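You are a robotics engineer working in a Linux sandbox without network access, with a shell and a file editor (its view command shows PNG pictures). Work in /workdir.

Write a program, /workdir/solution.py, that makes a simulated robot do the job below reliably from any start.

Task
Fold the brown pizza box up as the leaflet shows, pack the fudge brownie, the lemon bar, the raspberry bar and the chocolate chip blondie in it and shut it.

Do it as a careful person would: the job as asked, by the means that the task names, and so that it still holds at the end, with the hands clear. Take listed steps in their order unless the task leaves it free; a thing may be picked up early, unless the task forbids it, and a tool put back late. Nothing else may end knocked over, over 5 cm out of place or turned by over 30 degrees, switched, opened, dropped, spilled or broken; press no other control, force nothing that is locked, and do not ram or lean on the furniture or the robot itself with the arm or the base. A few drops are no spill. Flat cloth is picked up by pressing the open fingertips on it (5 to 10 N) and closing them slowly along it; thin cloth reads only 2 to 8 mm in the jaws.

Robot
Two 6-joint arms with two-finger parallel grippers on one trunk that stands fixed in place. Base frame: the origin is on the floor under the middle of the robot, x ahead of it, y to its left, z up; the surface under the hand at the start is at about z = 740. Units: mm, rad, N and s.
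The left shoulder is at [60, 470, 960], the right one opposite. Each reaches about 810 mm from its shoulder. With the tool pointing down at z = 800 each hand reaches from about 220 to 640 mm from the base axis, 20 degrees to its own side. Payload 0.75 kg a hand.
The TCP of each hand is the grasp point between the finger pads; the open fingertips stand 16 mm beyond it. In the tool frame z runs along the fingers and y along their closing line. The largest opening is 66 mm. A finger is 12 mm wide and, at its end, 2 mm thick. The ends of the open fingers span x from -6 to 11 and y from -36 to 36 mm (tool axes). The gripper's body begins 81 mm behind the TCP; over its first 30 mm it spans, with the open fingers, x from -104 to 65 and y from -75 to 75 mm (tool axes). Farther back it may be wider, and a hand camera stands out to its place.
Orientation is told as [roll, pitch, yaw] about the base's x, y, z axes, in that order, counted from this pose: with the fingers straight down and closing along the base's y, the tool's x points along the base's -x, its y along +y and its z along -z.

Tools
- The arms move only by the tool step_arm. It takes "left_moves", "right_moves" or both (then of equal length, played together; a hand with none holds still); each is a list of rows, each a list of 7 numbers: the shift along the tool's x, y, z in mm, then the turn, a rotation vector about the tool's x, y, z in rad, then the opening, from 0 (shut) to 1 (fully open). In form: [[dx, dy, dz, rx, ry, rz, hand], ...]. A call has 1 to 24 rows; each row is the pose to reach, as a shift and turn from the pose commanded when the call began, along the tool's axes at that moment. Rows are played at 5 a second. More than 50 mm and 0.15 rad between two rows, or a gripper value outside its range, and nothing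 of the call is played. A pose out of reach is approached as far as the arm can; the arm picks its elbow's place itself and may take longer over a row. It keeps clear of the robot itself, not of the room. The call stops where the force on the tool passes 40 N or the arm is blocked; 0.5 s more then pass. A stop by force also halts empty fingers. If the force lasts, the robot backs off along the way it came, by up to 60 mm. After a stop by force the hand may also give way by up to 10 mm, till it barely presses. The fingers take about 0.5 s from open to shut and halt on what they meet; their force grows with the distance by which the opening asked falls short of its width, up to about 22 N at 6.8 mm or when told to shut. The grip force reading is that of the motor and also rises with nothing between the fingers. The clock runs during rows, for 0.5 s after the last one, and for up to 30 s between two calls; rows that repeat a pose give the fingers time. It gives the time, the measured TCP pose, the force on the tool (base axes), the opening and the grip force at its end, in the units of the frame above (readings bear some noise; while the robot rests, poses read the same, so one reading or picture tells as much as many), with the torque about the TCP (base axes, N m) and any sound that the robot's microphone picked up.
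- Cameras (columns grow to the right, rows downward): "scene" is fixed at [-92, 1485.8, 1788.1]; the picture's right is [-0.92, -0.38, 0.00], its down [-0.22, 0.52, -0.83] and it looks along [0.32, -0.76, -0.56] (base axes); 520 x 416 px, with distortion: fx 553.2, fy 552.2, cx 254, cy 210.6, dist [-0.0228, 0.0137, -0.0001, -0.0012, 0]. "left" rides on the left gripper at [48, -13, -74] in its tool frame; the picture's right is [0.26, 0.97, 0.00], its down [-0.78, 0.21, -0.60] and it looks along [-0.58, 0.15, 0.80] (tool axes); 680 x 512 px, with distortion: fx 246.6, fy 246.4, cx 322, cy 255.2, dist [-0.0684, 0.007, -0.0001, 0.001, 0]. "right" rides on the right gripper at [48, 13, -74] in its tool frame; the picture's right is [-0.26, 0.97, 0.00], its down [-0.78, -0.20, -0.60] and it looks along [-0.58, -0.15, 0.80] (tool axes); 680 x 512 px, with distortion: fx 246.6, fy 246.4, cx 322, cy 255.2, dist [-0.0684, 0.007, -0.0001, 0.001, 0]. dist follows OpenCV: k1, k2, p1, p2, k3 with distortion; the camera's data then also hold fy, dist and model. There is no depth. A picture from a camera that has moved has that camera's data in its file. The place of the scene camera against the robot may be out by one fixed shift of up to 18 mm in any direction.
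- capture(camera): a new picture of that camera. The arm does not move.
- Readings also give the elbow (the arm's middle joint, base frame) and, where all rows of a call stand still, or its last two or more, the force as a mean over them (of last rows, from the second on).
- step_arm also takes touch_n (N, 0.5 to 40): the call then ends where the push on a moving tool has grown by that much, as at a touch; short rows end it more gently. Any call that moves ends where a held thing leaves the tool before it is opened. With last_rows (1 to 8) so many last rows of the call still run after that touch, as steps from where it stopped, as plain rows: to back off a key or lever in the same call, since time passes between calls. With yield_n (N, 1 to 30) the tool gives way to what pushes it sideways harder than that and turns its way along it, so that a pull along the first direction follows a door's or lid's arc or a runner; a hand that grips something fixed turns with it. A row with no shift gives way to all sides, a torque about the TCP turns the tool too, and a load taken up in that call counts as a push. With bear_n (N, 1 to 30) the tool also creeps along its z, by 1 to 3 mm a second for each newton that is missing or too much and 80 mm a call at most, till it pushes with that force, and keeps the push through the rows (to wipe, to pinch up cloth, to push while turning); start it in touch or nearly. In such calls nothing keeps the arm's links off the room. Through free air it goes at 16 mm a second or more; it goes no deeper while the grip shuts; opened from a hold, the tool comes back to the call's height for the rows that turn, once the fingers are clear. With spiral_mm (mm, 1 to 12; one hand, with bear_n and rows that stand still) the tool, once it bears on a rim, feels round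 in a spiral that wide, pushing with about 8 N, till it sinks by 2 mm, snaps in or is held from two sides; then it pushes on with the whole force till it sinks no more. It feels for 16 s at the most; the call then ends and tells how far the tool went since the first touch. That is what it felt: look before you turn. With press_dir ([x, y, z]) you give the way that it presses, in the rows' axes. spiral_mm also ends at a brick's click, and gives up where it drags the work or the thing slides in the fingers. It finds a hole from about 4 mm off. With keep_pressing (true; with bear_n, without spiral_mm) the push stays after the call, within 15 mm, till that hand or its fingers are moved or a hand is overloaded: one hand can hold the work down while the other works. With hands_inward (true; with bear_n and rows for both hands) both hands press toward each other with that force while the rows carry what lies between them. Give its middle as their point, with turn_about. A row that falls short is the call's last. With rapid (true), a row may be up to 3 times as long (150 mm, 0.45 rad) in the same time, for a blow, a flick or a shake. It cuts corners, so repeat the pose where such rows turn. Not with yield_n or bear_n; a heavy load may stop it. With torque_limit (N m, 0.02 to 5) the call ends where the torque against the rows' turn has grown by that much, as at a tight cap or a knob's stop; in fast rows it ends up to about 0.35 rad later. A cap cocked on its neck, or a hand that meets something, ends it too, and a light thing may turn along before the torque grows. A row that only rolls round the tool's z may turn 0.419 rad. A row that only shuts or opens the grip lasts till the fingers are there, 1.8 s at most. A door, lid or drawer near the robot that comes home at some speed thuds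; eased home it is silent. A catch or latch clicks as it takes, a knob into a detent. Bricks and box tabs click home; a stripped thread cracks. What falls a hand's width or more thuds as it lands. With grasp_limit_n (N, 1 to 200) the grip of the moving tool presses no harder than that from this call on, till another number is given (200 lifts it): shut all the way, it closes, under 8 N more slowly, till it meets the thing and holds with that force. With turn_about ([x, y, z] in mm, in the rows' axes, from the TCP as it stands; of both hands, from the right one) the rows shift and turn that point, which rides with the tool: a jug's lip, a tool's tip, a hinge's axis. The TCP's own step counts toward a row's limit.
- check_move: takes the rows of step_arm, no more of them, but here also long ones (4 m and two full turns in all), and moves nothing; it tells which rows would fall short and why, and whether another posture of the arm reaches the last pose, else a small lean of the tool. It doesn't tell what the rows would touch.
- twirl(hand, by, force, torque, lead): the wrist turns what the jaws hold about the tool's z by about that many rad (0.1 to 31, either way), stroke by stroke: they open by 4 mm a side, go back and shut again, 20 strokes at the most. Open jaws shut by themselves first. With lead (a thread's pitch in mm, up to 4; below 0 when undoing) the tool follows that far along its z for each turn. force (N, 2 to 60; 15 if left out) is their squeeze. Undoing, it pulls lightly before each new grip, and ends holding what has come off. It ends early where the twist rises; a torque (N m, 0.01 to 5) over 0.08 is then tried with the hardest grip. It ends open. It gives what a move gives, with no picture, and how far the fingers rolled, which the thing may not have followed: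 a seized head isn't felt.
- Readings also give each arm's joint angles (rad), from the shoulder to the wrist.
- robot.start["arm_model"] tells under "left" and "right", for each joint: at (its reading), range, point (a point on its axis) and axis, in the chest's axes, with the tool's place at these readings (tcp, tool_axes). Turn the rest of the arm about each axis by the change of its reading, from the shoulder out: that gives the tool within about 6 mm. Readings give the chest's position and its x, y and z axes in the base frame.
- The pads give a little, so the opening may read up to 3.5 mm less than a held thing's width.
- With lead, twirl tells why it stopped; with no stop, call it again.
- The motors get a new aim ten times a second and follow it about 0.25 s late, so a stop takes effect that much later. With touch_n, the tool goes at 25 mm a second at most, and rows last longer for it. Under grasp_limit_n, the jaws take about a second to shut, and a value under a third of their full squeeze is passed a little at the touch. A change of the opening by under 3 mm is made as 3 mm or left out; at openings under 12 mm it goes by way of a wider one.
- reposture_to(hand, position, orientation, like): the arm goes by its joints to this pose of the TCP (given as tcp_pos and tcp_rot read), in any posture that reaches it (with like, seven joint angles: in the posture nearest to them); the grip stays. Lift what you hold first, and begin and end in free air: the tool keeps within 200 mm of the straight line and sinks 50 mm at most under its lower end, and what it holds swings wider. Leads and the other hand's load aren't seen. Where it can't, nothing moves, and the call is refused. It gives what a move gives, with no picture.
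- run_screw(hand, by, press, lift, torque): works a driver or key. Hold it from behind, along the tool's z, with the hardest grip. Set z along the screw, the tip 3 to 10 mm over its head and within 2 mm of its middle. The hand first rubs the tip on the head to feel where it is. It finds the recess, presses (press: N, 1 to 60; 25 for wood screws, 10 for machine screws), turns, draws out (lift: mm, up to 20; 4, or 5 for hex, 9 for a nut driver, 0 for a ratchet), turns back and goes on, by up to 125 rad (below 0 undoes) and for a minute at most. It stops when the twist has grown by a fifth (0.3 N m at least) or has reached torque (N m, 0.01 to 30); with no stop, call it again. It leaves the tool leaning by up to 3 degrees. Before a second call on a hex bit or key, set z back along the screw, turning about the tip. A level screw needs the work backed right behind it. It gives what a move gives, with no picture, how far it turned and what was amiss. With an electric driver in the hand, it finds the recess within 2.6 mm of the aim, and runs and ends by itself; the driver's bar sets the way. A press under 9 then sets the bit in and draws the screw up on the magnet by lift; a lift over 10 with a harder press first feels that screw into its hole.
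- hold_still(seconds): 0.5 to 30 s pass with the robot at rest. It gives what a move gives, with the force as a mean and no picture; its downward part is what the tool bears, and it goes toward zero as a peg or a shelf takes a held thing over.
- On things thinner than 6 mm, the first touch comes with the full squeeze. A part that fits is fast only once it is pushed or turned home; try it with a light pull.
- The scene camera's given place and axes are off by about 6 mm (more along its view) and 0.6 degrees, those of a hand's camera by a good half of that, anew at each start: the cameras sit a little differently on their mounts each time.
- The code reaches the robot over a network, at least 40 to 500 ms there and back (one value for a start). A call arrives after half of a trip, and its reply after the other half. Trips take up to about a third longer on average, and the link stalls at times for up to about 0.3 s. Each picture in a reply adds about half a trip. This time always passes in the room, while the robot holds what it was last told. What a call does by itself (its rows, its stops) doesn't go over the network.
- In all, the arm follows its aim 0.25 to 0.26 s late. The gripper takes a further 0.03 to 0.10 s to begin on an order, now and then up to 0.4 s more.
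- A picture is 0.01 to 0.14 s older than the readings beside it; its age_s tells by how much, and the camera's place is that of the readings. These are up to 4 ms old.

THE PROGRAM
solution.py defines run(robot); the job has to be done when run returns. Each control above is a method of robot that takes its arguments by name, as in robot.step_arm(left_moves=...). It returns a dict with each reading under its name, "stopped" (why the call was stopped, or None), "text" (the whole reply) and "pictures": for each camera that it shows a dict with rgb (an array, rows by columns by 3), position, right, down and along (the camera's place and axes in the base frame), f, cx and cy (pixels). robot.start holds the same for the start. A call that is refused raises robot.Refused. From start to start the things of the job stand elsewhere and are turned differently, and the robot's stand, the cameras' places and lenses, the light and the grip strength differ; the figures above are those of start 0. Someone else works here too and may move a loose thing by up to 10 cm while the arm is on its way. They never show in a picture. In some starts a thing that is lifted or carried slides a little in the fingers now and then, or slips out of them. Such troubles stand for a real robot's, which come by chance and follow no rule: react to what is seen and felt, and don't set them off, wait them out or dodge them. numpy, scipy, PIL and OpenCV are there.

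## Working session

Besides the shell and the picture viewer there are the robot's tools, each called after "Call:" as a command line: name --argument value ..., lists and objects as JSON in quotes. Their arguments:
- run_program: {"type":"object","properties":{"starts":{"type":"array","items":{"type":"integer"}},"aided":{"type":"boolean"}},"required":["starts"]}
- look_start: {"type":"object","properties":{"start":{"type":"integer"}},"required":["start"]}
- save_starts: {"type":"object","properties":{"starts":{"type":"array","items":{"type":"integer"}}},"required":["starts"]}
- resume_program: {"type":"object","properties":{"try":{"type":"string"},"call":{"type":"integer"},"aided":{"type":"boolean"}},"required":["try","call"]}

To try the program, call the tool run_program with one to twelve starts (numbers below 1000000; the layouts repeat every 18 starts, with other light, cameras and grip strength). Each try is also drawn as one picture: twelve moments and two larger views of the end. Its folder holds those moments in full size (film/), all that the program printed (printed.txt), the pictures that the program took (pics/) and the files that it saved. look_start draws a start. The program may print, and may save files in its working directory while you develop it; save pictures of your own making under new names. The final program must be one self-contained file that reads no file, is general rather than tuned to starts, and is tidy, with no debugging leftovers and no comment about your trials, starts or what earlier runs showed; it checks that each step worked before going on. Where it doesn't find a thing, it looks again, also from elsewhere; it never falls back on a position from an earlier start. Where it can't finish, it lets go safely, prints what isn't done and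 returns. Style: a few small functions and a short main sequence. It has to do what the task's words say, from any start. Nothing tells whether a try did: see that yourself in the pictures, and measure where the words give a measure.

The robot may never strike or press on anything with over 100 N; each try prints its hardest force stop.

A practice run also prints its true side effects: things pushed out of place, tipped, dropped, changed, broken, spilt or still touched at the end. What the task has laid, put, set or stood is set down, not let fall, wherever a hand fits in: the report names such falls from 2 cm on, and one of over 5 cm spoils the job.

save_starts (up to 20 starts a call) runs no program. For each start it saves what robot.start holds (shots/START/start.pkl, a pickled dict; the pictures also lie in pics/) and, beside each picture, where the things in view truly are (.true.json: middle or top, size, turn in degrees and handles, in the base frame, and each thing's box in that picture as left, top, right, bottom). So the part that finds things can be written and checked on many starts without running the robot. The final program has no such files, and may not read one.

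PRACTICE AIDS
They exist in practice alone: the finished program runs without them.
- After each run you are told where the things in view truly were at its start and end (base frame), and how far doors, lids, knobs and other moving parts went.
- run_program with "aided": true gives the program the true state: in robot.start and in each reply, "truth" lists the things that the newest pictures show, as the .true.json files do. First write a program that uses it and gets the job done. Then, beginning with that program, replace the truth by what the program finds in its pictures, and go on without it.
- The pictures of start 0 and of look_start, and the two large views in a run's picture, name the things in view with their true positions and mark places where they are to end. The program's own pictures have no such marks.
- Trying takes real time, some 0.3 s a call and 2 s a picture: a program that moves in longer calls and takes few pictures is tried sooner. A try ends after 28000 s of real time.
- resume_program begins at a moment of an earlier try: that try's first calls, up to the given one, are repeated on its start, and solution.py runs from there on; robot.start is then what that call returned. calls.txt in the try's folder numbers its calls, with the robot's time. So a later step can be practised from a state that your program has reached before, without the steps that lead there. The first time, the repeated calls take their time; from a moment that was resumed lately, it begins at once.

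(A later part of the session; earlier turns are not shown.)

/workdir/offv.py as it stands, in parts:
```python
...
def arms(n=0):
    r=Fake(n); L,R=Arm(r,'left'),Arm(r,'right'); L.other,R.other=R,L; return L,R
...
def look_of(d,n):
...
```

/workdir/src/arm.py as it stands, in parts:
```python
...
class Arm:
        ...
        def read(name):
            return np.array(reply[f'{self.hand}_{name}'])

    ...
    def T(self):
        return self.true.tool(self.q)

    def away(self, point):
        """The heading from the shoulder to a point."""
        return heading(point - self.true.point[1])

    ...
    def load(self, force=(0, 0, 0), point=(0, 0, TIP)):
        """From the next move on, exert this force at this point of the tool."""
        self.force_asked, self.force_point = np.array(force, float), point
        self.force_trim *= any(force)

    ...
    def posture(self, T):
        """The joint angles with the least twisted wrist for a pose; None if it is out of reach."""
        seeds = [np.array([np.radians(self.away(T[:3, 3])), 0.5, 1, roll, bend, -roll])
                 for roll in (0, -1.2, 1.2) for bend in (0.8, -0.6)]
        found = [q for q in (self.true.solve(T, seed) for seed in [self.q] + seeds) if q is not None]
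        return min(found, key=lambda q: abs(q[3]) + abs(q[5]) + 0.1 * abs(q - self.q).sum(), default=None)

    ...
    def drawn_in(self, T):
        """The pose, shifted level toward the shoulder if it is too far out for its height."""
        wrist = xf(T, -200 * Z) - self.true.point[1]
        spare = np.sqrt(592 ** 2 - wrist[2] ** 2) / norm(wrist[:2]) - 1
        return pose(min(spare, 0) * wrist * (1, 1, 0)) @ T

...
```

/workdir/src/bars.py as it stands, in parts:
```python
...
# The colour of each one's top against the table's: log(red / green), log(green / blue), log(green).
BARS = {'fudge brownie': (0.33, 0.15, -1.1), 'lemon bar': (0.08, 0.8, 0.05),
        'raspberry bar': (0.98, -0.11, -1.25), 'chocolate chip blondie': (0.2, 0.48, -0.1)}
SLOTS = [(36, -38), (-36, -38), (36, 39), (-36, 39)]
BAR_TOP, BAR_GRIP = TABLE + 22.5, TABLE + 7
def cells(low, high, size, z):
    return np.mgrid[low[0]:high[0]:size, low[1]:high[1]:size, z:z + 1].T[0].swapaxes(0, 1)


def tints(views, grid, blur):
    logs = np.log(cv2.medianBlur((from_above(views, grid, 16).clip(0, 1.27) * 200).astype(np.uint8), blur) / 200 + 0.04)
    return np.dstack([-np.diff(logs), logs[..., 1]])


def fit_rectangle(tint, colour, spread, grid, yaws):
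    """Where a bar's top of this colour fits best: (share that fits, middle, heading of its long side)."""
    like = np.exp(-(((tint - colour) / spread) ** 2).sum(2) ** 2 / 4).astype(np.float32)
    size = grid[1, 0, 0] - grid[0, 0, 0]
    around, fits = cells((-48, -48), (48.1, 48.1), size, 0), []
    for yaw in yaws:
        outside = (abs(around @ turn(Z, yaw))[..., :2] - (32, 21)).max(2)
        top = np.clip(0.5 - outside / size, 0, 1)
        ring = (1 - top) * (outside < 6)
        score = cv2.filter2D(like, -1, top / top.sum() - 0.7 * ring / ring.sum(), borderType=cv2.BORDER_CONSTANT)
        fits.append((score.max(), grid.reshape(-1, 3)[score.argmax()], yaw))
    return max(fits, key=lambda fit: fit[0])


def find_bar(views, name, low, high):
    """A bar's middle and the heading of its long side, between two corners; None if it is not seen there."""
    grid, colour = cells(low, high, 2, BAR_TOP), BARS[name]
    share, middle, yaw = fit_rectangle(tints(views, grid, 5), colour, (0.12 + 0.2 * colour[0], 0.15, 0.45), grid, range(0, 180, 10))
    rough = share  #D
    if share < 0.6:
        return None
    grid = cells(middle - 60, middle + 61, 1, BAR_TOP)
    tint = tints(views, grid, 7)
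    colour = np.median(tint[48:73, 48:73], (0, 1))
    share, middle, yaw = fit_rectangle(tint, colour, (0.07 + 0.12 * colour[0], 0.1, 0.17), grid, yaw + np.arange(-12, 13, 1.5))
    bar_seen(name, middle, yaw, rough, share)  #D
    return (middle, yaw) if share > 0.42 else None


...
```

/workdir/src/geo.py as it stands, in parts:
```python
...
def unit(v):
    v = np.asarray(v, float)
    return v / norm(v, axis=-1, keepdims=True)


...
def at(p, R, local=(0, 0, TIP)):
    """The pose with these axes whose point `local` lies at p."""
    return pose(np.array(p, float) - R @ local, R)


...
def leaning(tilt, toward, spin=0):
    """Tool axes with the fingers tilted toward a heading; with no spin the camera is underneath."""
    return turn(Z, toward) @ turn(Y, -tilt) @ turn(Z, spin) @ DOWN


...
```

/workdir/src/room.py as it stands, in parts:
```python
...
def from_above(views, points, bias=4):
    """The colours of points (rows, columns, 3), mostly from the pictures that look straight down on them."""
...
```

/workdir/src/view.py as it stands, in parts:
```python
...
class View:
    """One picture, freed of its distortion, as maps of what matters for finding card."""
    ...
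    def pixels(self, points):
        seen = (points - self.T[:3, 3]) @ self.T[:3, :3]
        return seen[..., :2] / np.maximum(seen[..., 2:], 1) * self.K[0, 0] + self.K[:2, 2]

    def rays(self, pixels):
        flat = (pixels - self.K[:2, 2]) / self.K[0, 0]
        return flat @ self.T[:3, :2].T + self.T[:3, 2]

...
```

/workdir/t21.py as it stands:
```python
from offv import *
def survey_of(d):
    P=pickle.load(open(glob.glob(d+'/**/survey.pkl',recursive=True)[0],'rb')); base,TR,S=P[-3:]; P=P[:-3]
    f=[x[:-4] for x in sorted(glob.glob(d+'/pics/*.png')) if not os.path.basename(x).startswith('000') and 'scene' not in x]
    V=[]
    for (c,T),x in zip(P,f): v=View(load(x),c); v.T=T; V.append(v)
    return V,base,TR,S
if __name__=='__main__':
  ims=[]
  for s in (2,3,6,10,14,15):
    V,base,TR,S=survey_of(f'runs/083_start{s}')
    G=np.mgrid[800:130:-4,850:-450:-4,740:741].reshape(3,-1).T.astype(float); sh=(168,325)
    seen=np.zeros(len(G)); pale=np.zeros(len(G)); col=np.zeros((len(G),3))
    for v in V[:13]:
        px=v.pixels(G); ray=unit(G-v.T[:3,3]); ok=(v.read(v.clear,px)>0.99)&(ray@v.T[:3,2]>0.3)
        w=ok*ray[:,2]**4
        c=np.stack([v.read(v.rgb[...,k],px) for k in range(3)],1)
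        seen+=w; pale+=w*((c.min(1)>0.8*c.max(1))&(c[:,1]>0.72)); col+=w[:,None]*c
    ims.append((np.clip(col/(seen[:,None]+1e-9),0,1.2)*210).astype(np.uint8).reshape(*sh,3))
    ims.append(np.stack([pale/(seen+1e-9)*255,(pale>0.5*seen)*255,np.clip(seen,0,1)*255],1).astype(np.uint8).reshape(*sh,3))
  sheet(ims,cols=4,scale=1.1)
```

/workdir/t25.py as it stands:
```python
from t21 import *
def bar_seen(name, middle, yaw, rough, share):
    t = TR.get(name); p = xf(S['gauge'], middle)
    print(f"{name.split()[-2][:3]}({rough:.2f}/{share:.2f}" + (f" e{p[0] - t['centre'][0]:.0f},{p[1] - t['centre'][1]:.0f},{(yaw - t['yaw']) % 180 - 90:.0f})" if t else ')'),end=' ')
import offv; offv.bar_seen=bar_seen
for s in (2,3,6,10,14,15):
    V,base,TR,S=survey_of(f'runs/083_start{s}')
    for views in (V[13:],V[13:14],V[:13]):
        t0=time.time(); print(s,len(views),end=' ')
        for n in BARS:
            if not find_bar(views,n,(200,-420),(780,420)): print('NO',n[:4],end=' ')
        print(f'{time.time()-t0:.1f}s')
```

View /workdir/v/a.png

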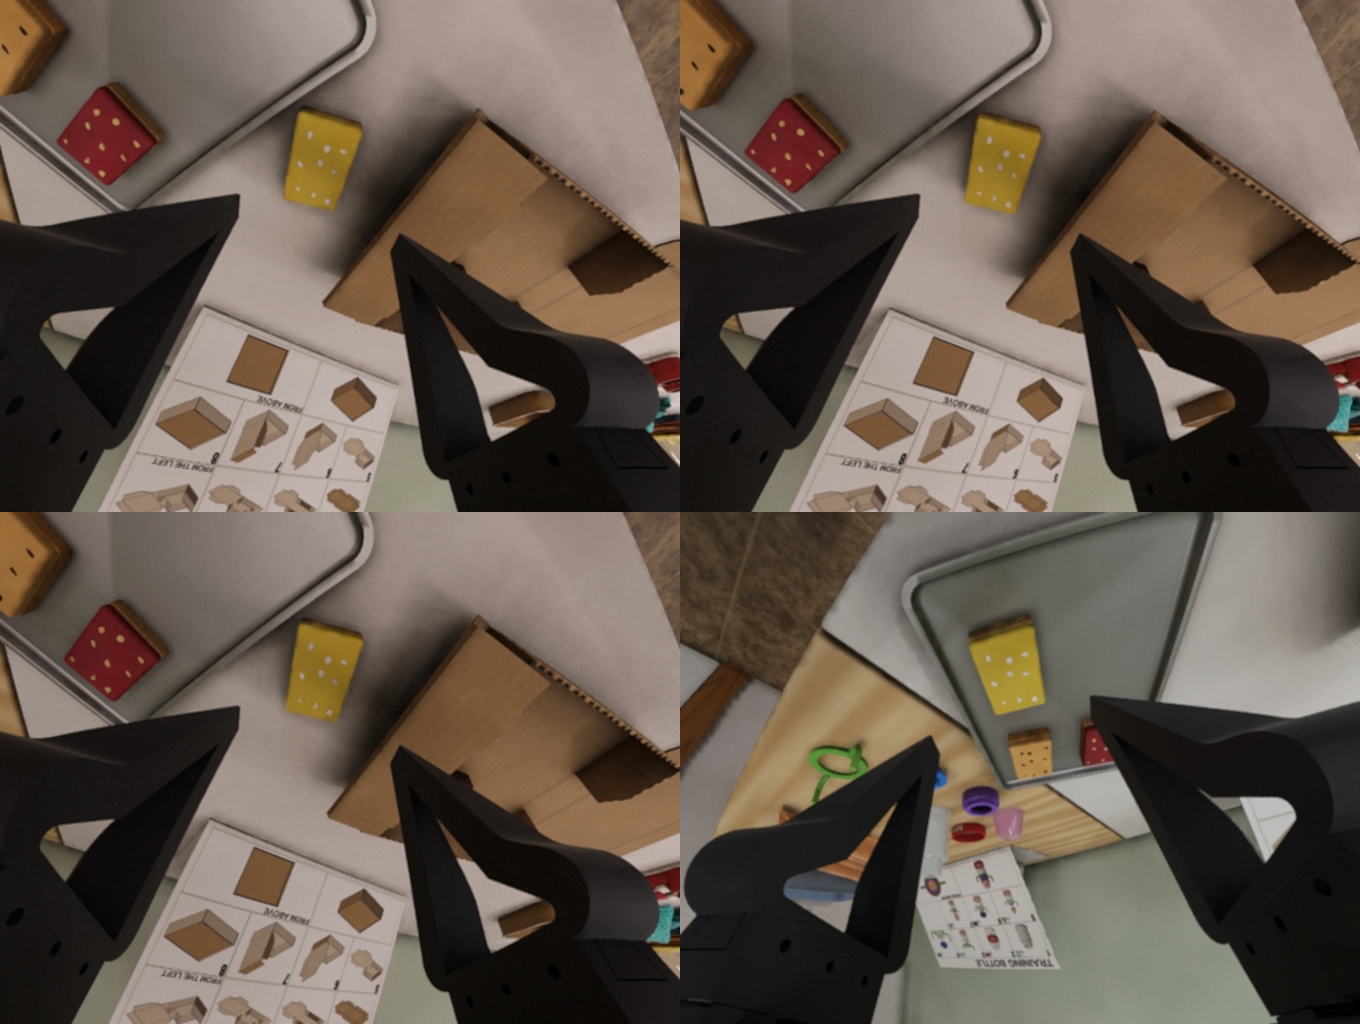

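```bash
cd /workdir; python - <<'E'
s=open('src/bars.py').read()
s=s.replace("""BARS = {'fudge brownie': (0.33, 0.15, -1.1), 'lemon bar': (0.08, 0.8, 0.05),
        'raspberry bar': (0.98, -0.11, -1.25), 'chocolate chip blondie': (0.2, 0.48, -0.1)}
""","""BARS = {'fudge brownie': (0.33, 0.15, -1.15), 'lemon bar': (0.08, 0.84, 0),
        'raspberry bar': (0.98, -0.11, -1.3), 'chocolate chip blondie': (0.23, 0.51, -0.25)}
# The same for card and for the table, each in light and in shade.
GROUNDS = [(0.18, 0.29, -0.35), (0.22, 0.31, -1.2), (0, 0, 0), (0, 0, -1.2)]
""")
s=s.replace('''def fit_rectangle(tint, colour, spread, grid, yaws):
    """Where a bar's top of this colour fits best: (share that fits, middle, heading of its long side)."""
    like = np.exp(-(((tint - colour) / spread) ** 2).sum(2) ** 2 / 4).astype(np.float32)
    size = grid[1, 0, 0] - grid[0, 0, 0]
''','''def fit_rectangle(like, grid, yaws):
    """Where a bar's top fits a map of likeness best: (share that fits, middle, heading of its long side)."""
    like, size = like.astype(np.float32), grid[1, 0, 0] - grid[0, 0, 0]
''')
s=s.replace('''    grid, colour = cells(low, high, 2, BAR_TOP), BARS[name]
    share, middle, yaw = fit_rectangle(tints(views, grid, 5), colour, (0.12 + 0.2 * colour[0], 0.15, 0.45), grid, range(0, 180, 10))
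    rough = share  #D
    if share < 0.6:
        return None
''','''    grid = cells(low, high, 2, BAR_TOP)
    apart = norm((tints(views, grid, 5)[:, :, None] - np.array([*BARS.values(), *GROUNDS])) * (1, 1, 0.2), axis=3)
    like = (apart.argmin(2) == list(BARS).index(name)) & (apart.min(2) < 0.33)
    share, middle, yaw = fit_rectangle(like, grid, range(0, 180, 10))
    rough = share  #D
    if share < 0.55:
        print('rough', name, round(share, 2), middle)  #D
        return None
''')
s=s.replace('''    share, middle, yaw = fit_rectangle(tint, colour, (0.07 + 0.12 * colour[0], 0.1, 0.17), grid, yaw + np.arange(-12, 13, 1.5))
''','''    like = np.exp(-(((tint - colour) / (0.06 + 0.12 * colour[0], 0.06 + 0.1 * abs(colour[1]), 0.25)) ** 2).sum(2) ** 2 / 4)
    share, middle, yaw = fit_rectangle(like, grid, yaw + np.arange(-12, 13, 1.5))
''')
open('src/bars.py','w').write(s)
E
cat > t28.py <<'E'
from offv import *
import offv
def bar_seen(name, middle, yaw, rough, share): print(f"{name.split()[-2][:3]}({middle[0]:.0f},{middle[1]:.0f},{yaw:.0f} {rough:.2f}/{share:.2f})",end=' ')
offv.bar_seen=bar_seen
d='runs/105_start12'
for n in (1037,1052,1085,1100,1112,1131,1146,1158):
    V,b,after,true,base=look_of(d,n)
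    for k in BARS: find_bar(V,k,(200,-420),(780,420))
    print()
for f in ['1135_left','1181_left','1228_left','1120_right']:
    v=View(load(f'{d}/pics/{f}'),f.split('_')[1]); find_bar([v],'lemon bar',(280,-220),(520,120))
print()
E
python t28.py; python t25.py
```

```text
fud(456,178,100 0.84/0.78) lem(364,-133,156 0.87/0.78) ras(495,-111,156 0.85/0.59) chi(464,-180,153 0.87/0.87) 
fud(456,179,103 0.85/0.78) lem(364,-134,156 0.86/0.75) ras(495,-113,158 0.82/0.60) chi(463,-180,152 0.86/0.85) 
fud(456,178,102 0.90/0.80) lem(428,24,18 0.85/0.76) ras(496,-112,158 0.81/0.57) chi(464,-180,153 0.86/0.85) 
fud(456,178,102 0.81/0.75) lem(426,22,18 0.87/0.76) ras(495,-112,153 0.83/0.60) chi(463,-180,153 0.86/0.85) 
fud(455,179,102 0.85/0.79) lem(426,23,18 0.88/0.77) ras(494,-112,158 0.81/0.59) chi(464,-180,153 0.84/0.82) 
fud(456,179,100 0.86/0.79) lem(428,23,18 0.87/0.74) ras(496,-111,156 0.84/0.58) chi(463,-179,153 0.86/0.86) 
fud(456,178,102 0.85/0.77) lem(426,23,18 0.86/0.75) ras(495,-113,158 0.82/0.59) chi(464,-180,152 0.86/0.85) 
fud(456,179,100 0.90/0.80) lem(428,24,18 0.87/0.76) ras(496,-112,158 0.80/0.57) chi(464,-180,152 0.86/0.84) 
lem(418,25,23 0.88/0.83) lem(418,26,24 0.88/0.83) lem(418,25,23 0.88/0.83) lem(353,-146,150 0.86/0.79) 
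2 3 fud(0.90/0.88 e-1,1,-0) lem(0.89/0.84 e-0,0,0) ras(0.78/0.71 e1,0,2) chi(0.89/0.90 e-0,0,0) 1.8s
2 1 fud(0.86/0.83 e1,3,-0) lem(0.89/0.84 e-0,0,-1) ras(0.78/0.71 e0,0,1) chi(0.89/0.91 e-0,0,0) 1.2s
2 13 fud(0.62/0.51 e3,-5,-8) lem(0.72/0.80 e1,-1,0) ras(0.76/0.60 e1,0,-0) chi(0.86/0.90 e-0,-1,-2) 3.4s
3 3 fud(0.90/0.91 e2,-1,0) lem(0.87/0.88 e2,-1,-0) ras(0.85/0.72 e2,-1,0) chi(0.82/0.88 e3,-0,-1) 1.6s
3 1 fud(0.88/0.87 e3,-1,0) lem(0.78/0.73 e2,-0,-0) ras(0.85/0.69 e2,-2,0) rough chocolate chip blondie 0.32 [ 562.  -116.   762.5]
NO choc 1.0s
3 13 fud(0.88/0.87 e3,-0,0) rough lemon bar 0.4 [ 460.  -174.   762.5]
NO lemo ras(0.85/0.68 e2,1,2) chi(0.55/0.06 e15,19,-78) NO choc 3.1s
6 3 fud(0.79/0.80 e-2,-0,-0) lem(0.75/0.71 e-2,-0,0) ras(0.90/0.82 e-3,-0,0) chi(0.87/0.91 e-1,-0,0) 1.5s
6 1 fud(0.56/0.51 e-0,-1,-2) rough lemon bar 0.0 [ 200.  -420.   762.5]
NO lemo ras(0.88/0.77 e-4,-0,0) rough chocolate chip blondie 0.34 [ 562.  -162.   762.5]
NO choc 1.0s
6 13 fud(0.81/0.74 e-2,-1,-0) lem(0.70/0.82 e-1,-0,1) ras(0.77/0.68 e-2,1,1) chi(0.74/0.92 e-1,-1,0) 3.0s
10 3 fud(0.88/0.82 e-0,-1,0) rough lemon bar 0.11 [ 338.  -198.   762.5]
NO lemo ras(0.84/0.67 e0,-0,4) chi(0.88/0.89 e1,-0,0) 1.5s
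10 1 fud(0.89/0.82 e-1,-1,0) rough lemon bar 0.11 [ 338.  -198.   762.5]
NO lemo ras(0.85/0.63 e-1,-1,0) chi(0.89/0.89 e0,-0,0) 1.1s
10 13 fud(0.83/0.75 e-1,-0,0) lem(0.84/0.78 e1,-0,-0) ras(0.81/0.53 e0,1,4) chi(0.59/0.57 e-10,3,-0) 3.3s
14 3 fud(0.89/0.90 e3,-1,0) lem(0.89/0.89 e1,-1,1) ras(0.90/0.87 e2,-0,0) chi(0.89/0.91 e0,-1,0) 1.6s
14 1 fud(0.89/0.89 e3,-1,0) lem(0.89/0.85 e2,-1,1) rough raspberry bar 0.43 [374.   -8.  762.5]
NO rasp chi(0.60/0.59 e7,-4,-16) 1.0s
14 13 fud(0.89/0.89 e3,-1,0) lem(0.63/0.45 e-8,1,0) ras(0.91/0.80 e0,-1,2) chi(0.84/0.90 e2,-1,0) 3.4s
15 3 fud(0.90/0.87 e-2,-1,-0) rough lemon bar 0.54 [ 350.  -164.   762.5]
NO lemo rough raspberry bar 0.3 [ 424.  -268.   762.5]
NO rasp rough chocolate chip blondie 0.04 [ 352.  -162.   762.5]
NO choc 1.4s
15 1 fud(0.91/0.88 e-3,-1,-0) rough lemon bar 0.54 [ 350.  -164.   762.5]
NO lemo rough raspberry bar 0.3 [ 424.  -268.   762.5]
NO rasp rough chocolate chip blondie 0.04 [ 352.  -162.   762.5]
NO choc 1.1s
15 13 fud(0.88/0.82 e-2,-0,2) lem(0.89/0.87 e-1,-0,0) ras(0.81/0.64 e-3,-1,4) chi(0.83/0.91 e-1,-1,0) 3.7s
```

```bash
cd /workdir; cat > t28.py <<'E'
from offv import *
d='runs/105_start12'
ims=[]
for n in (1037,1052,1085):
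    V,b,after,true,base=look_of(d,n)
    grid=cells((200,-440),(780,420),2,BAR_TOP)
    c=from_above(V,grid,16)
    ims.append(np.clip(c[::-1,::-1]*200,0,255).astype(np.uint8))
Image.fromarray(np.hstack(ims)).save('v/a.png')
E
python t28.py
```

```text
(no output)
```

View /workdir/v/a.png

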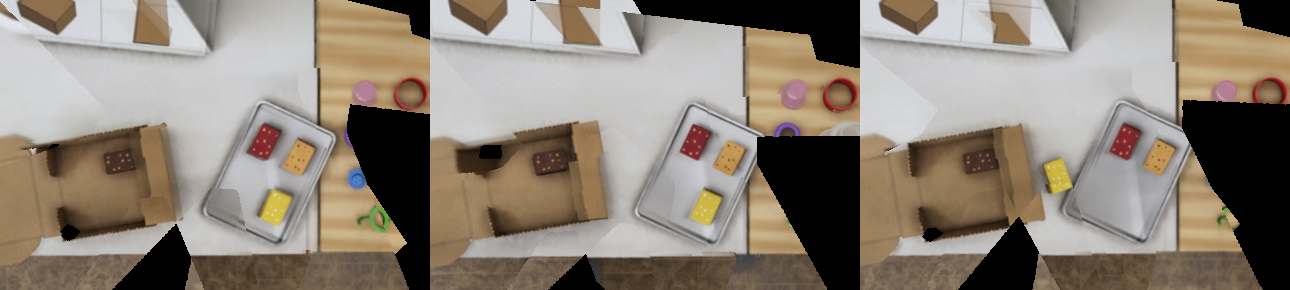

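```bash
cd /workdir; cat > t29.py <<'E'
from offv import *
import itertools
L,R=arms(0)
v=View(load('runs/105_start12/pics/1219_right'),'right')
g=cells((320,-370),(720,10),10,BAR_TOP).reshape(-1,3)
C=[]
for x in (380,440,500,560):
  for y in (-330,-270,-210,-140):
    for z in (960,1000):
      for spin in (160,180,200):
        p=np.array([x,y,z]); T=R.drawn_in(at(p,leaning(32,R.away(p),spin)))
        q=R.posture(T)
        if q is None: continue
        v.T=T@R.mount; rays=unit(g-v.T[:3,3])
        ok=(v.read(v.clear,v.pixels(g))>0.99)&(rays@v.T[:3,2]>0.3)
        C.append(((x,y,z,spin),np.where(ok,-rays[:,2],0),q))
res=sorted(((np.percentile(np.maximum(a[1],b[1]),3),np.maximum(a[1],b[1]).mean(),a[0],b[0]) for a,b in itertools.combinations(C,2) if a[0][3]==b[0][3]),reverse=True)
for r in res[:8]: print(r)
print([r for r in res if r[2][3]==160][:4])
E
python t29.py
```

```text
(np.float64(0.8066922296331274), np.float64(0.8929161226317068), (500, -140, 1000, 160), (560, -330, 1000, 160))
(np.float64(0.7880666389996691), np.float64(0.8912683886304317), (440, -330, 1000, 160), (500, -140, 1000, 160))
(np.float64(0.787733083832995), np.float64(0.8885797469267894), (440, -330, 960, 160), (500, -140, 1000, 160))
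(np.float64(0.7857972319440298), np.float64(0.8860403859404922), (380, -330, 1000, 160), (500, -140, 1000, 160))
(np.float64(0.7660695718197438), np.float64(0.8846569837335116), (380, -330, 960, 160), (500, -140, 1000, 160))
(np.float64(0.7644986225916964), np.float64(0.8994697762813906), (440, -330, 1000, 200), (440, -140, 1000, 200))
(np.float64(0.7534110877551528), np.float64(0.8904997308932187), (380, -330, 1000, 200), (500, -210, 1000, 200))
(np.float64(0.7449406422784352), np.float64(0.8949048184398807), (380, -270, 1000, 200), (560, -270, 1000, 200))
[(np.float64(0.8066922296331274), np.float64(0.8929161226317068), (500, -140, 1000, 160), (560, -330, 1000, 160)), (np.float64(0.7880666389996691), np.float64(0.8912683886304317), (440, -330, 1000, 160), (500, -140, 1000, 160)), (np.float64(0.787733083832995), np.float64(0.8885797469267894), (440, -330, 960, 160), (500, -140, 1000, 160)), (np.float64(0.7857972319440298), np.float64(0.8860403859404922), (380, -330, 1000, 160), (500, -140, 1000, 160))]
```

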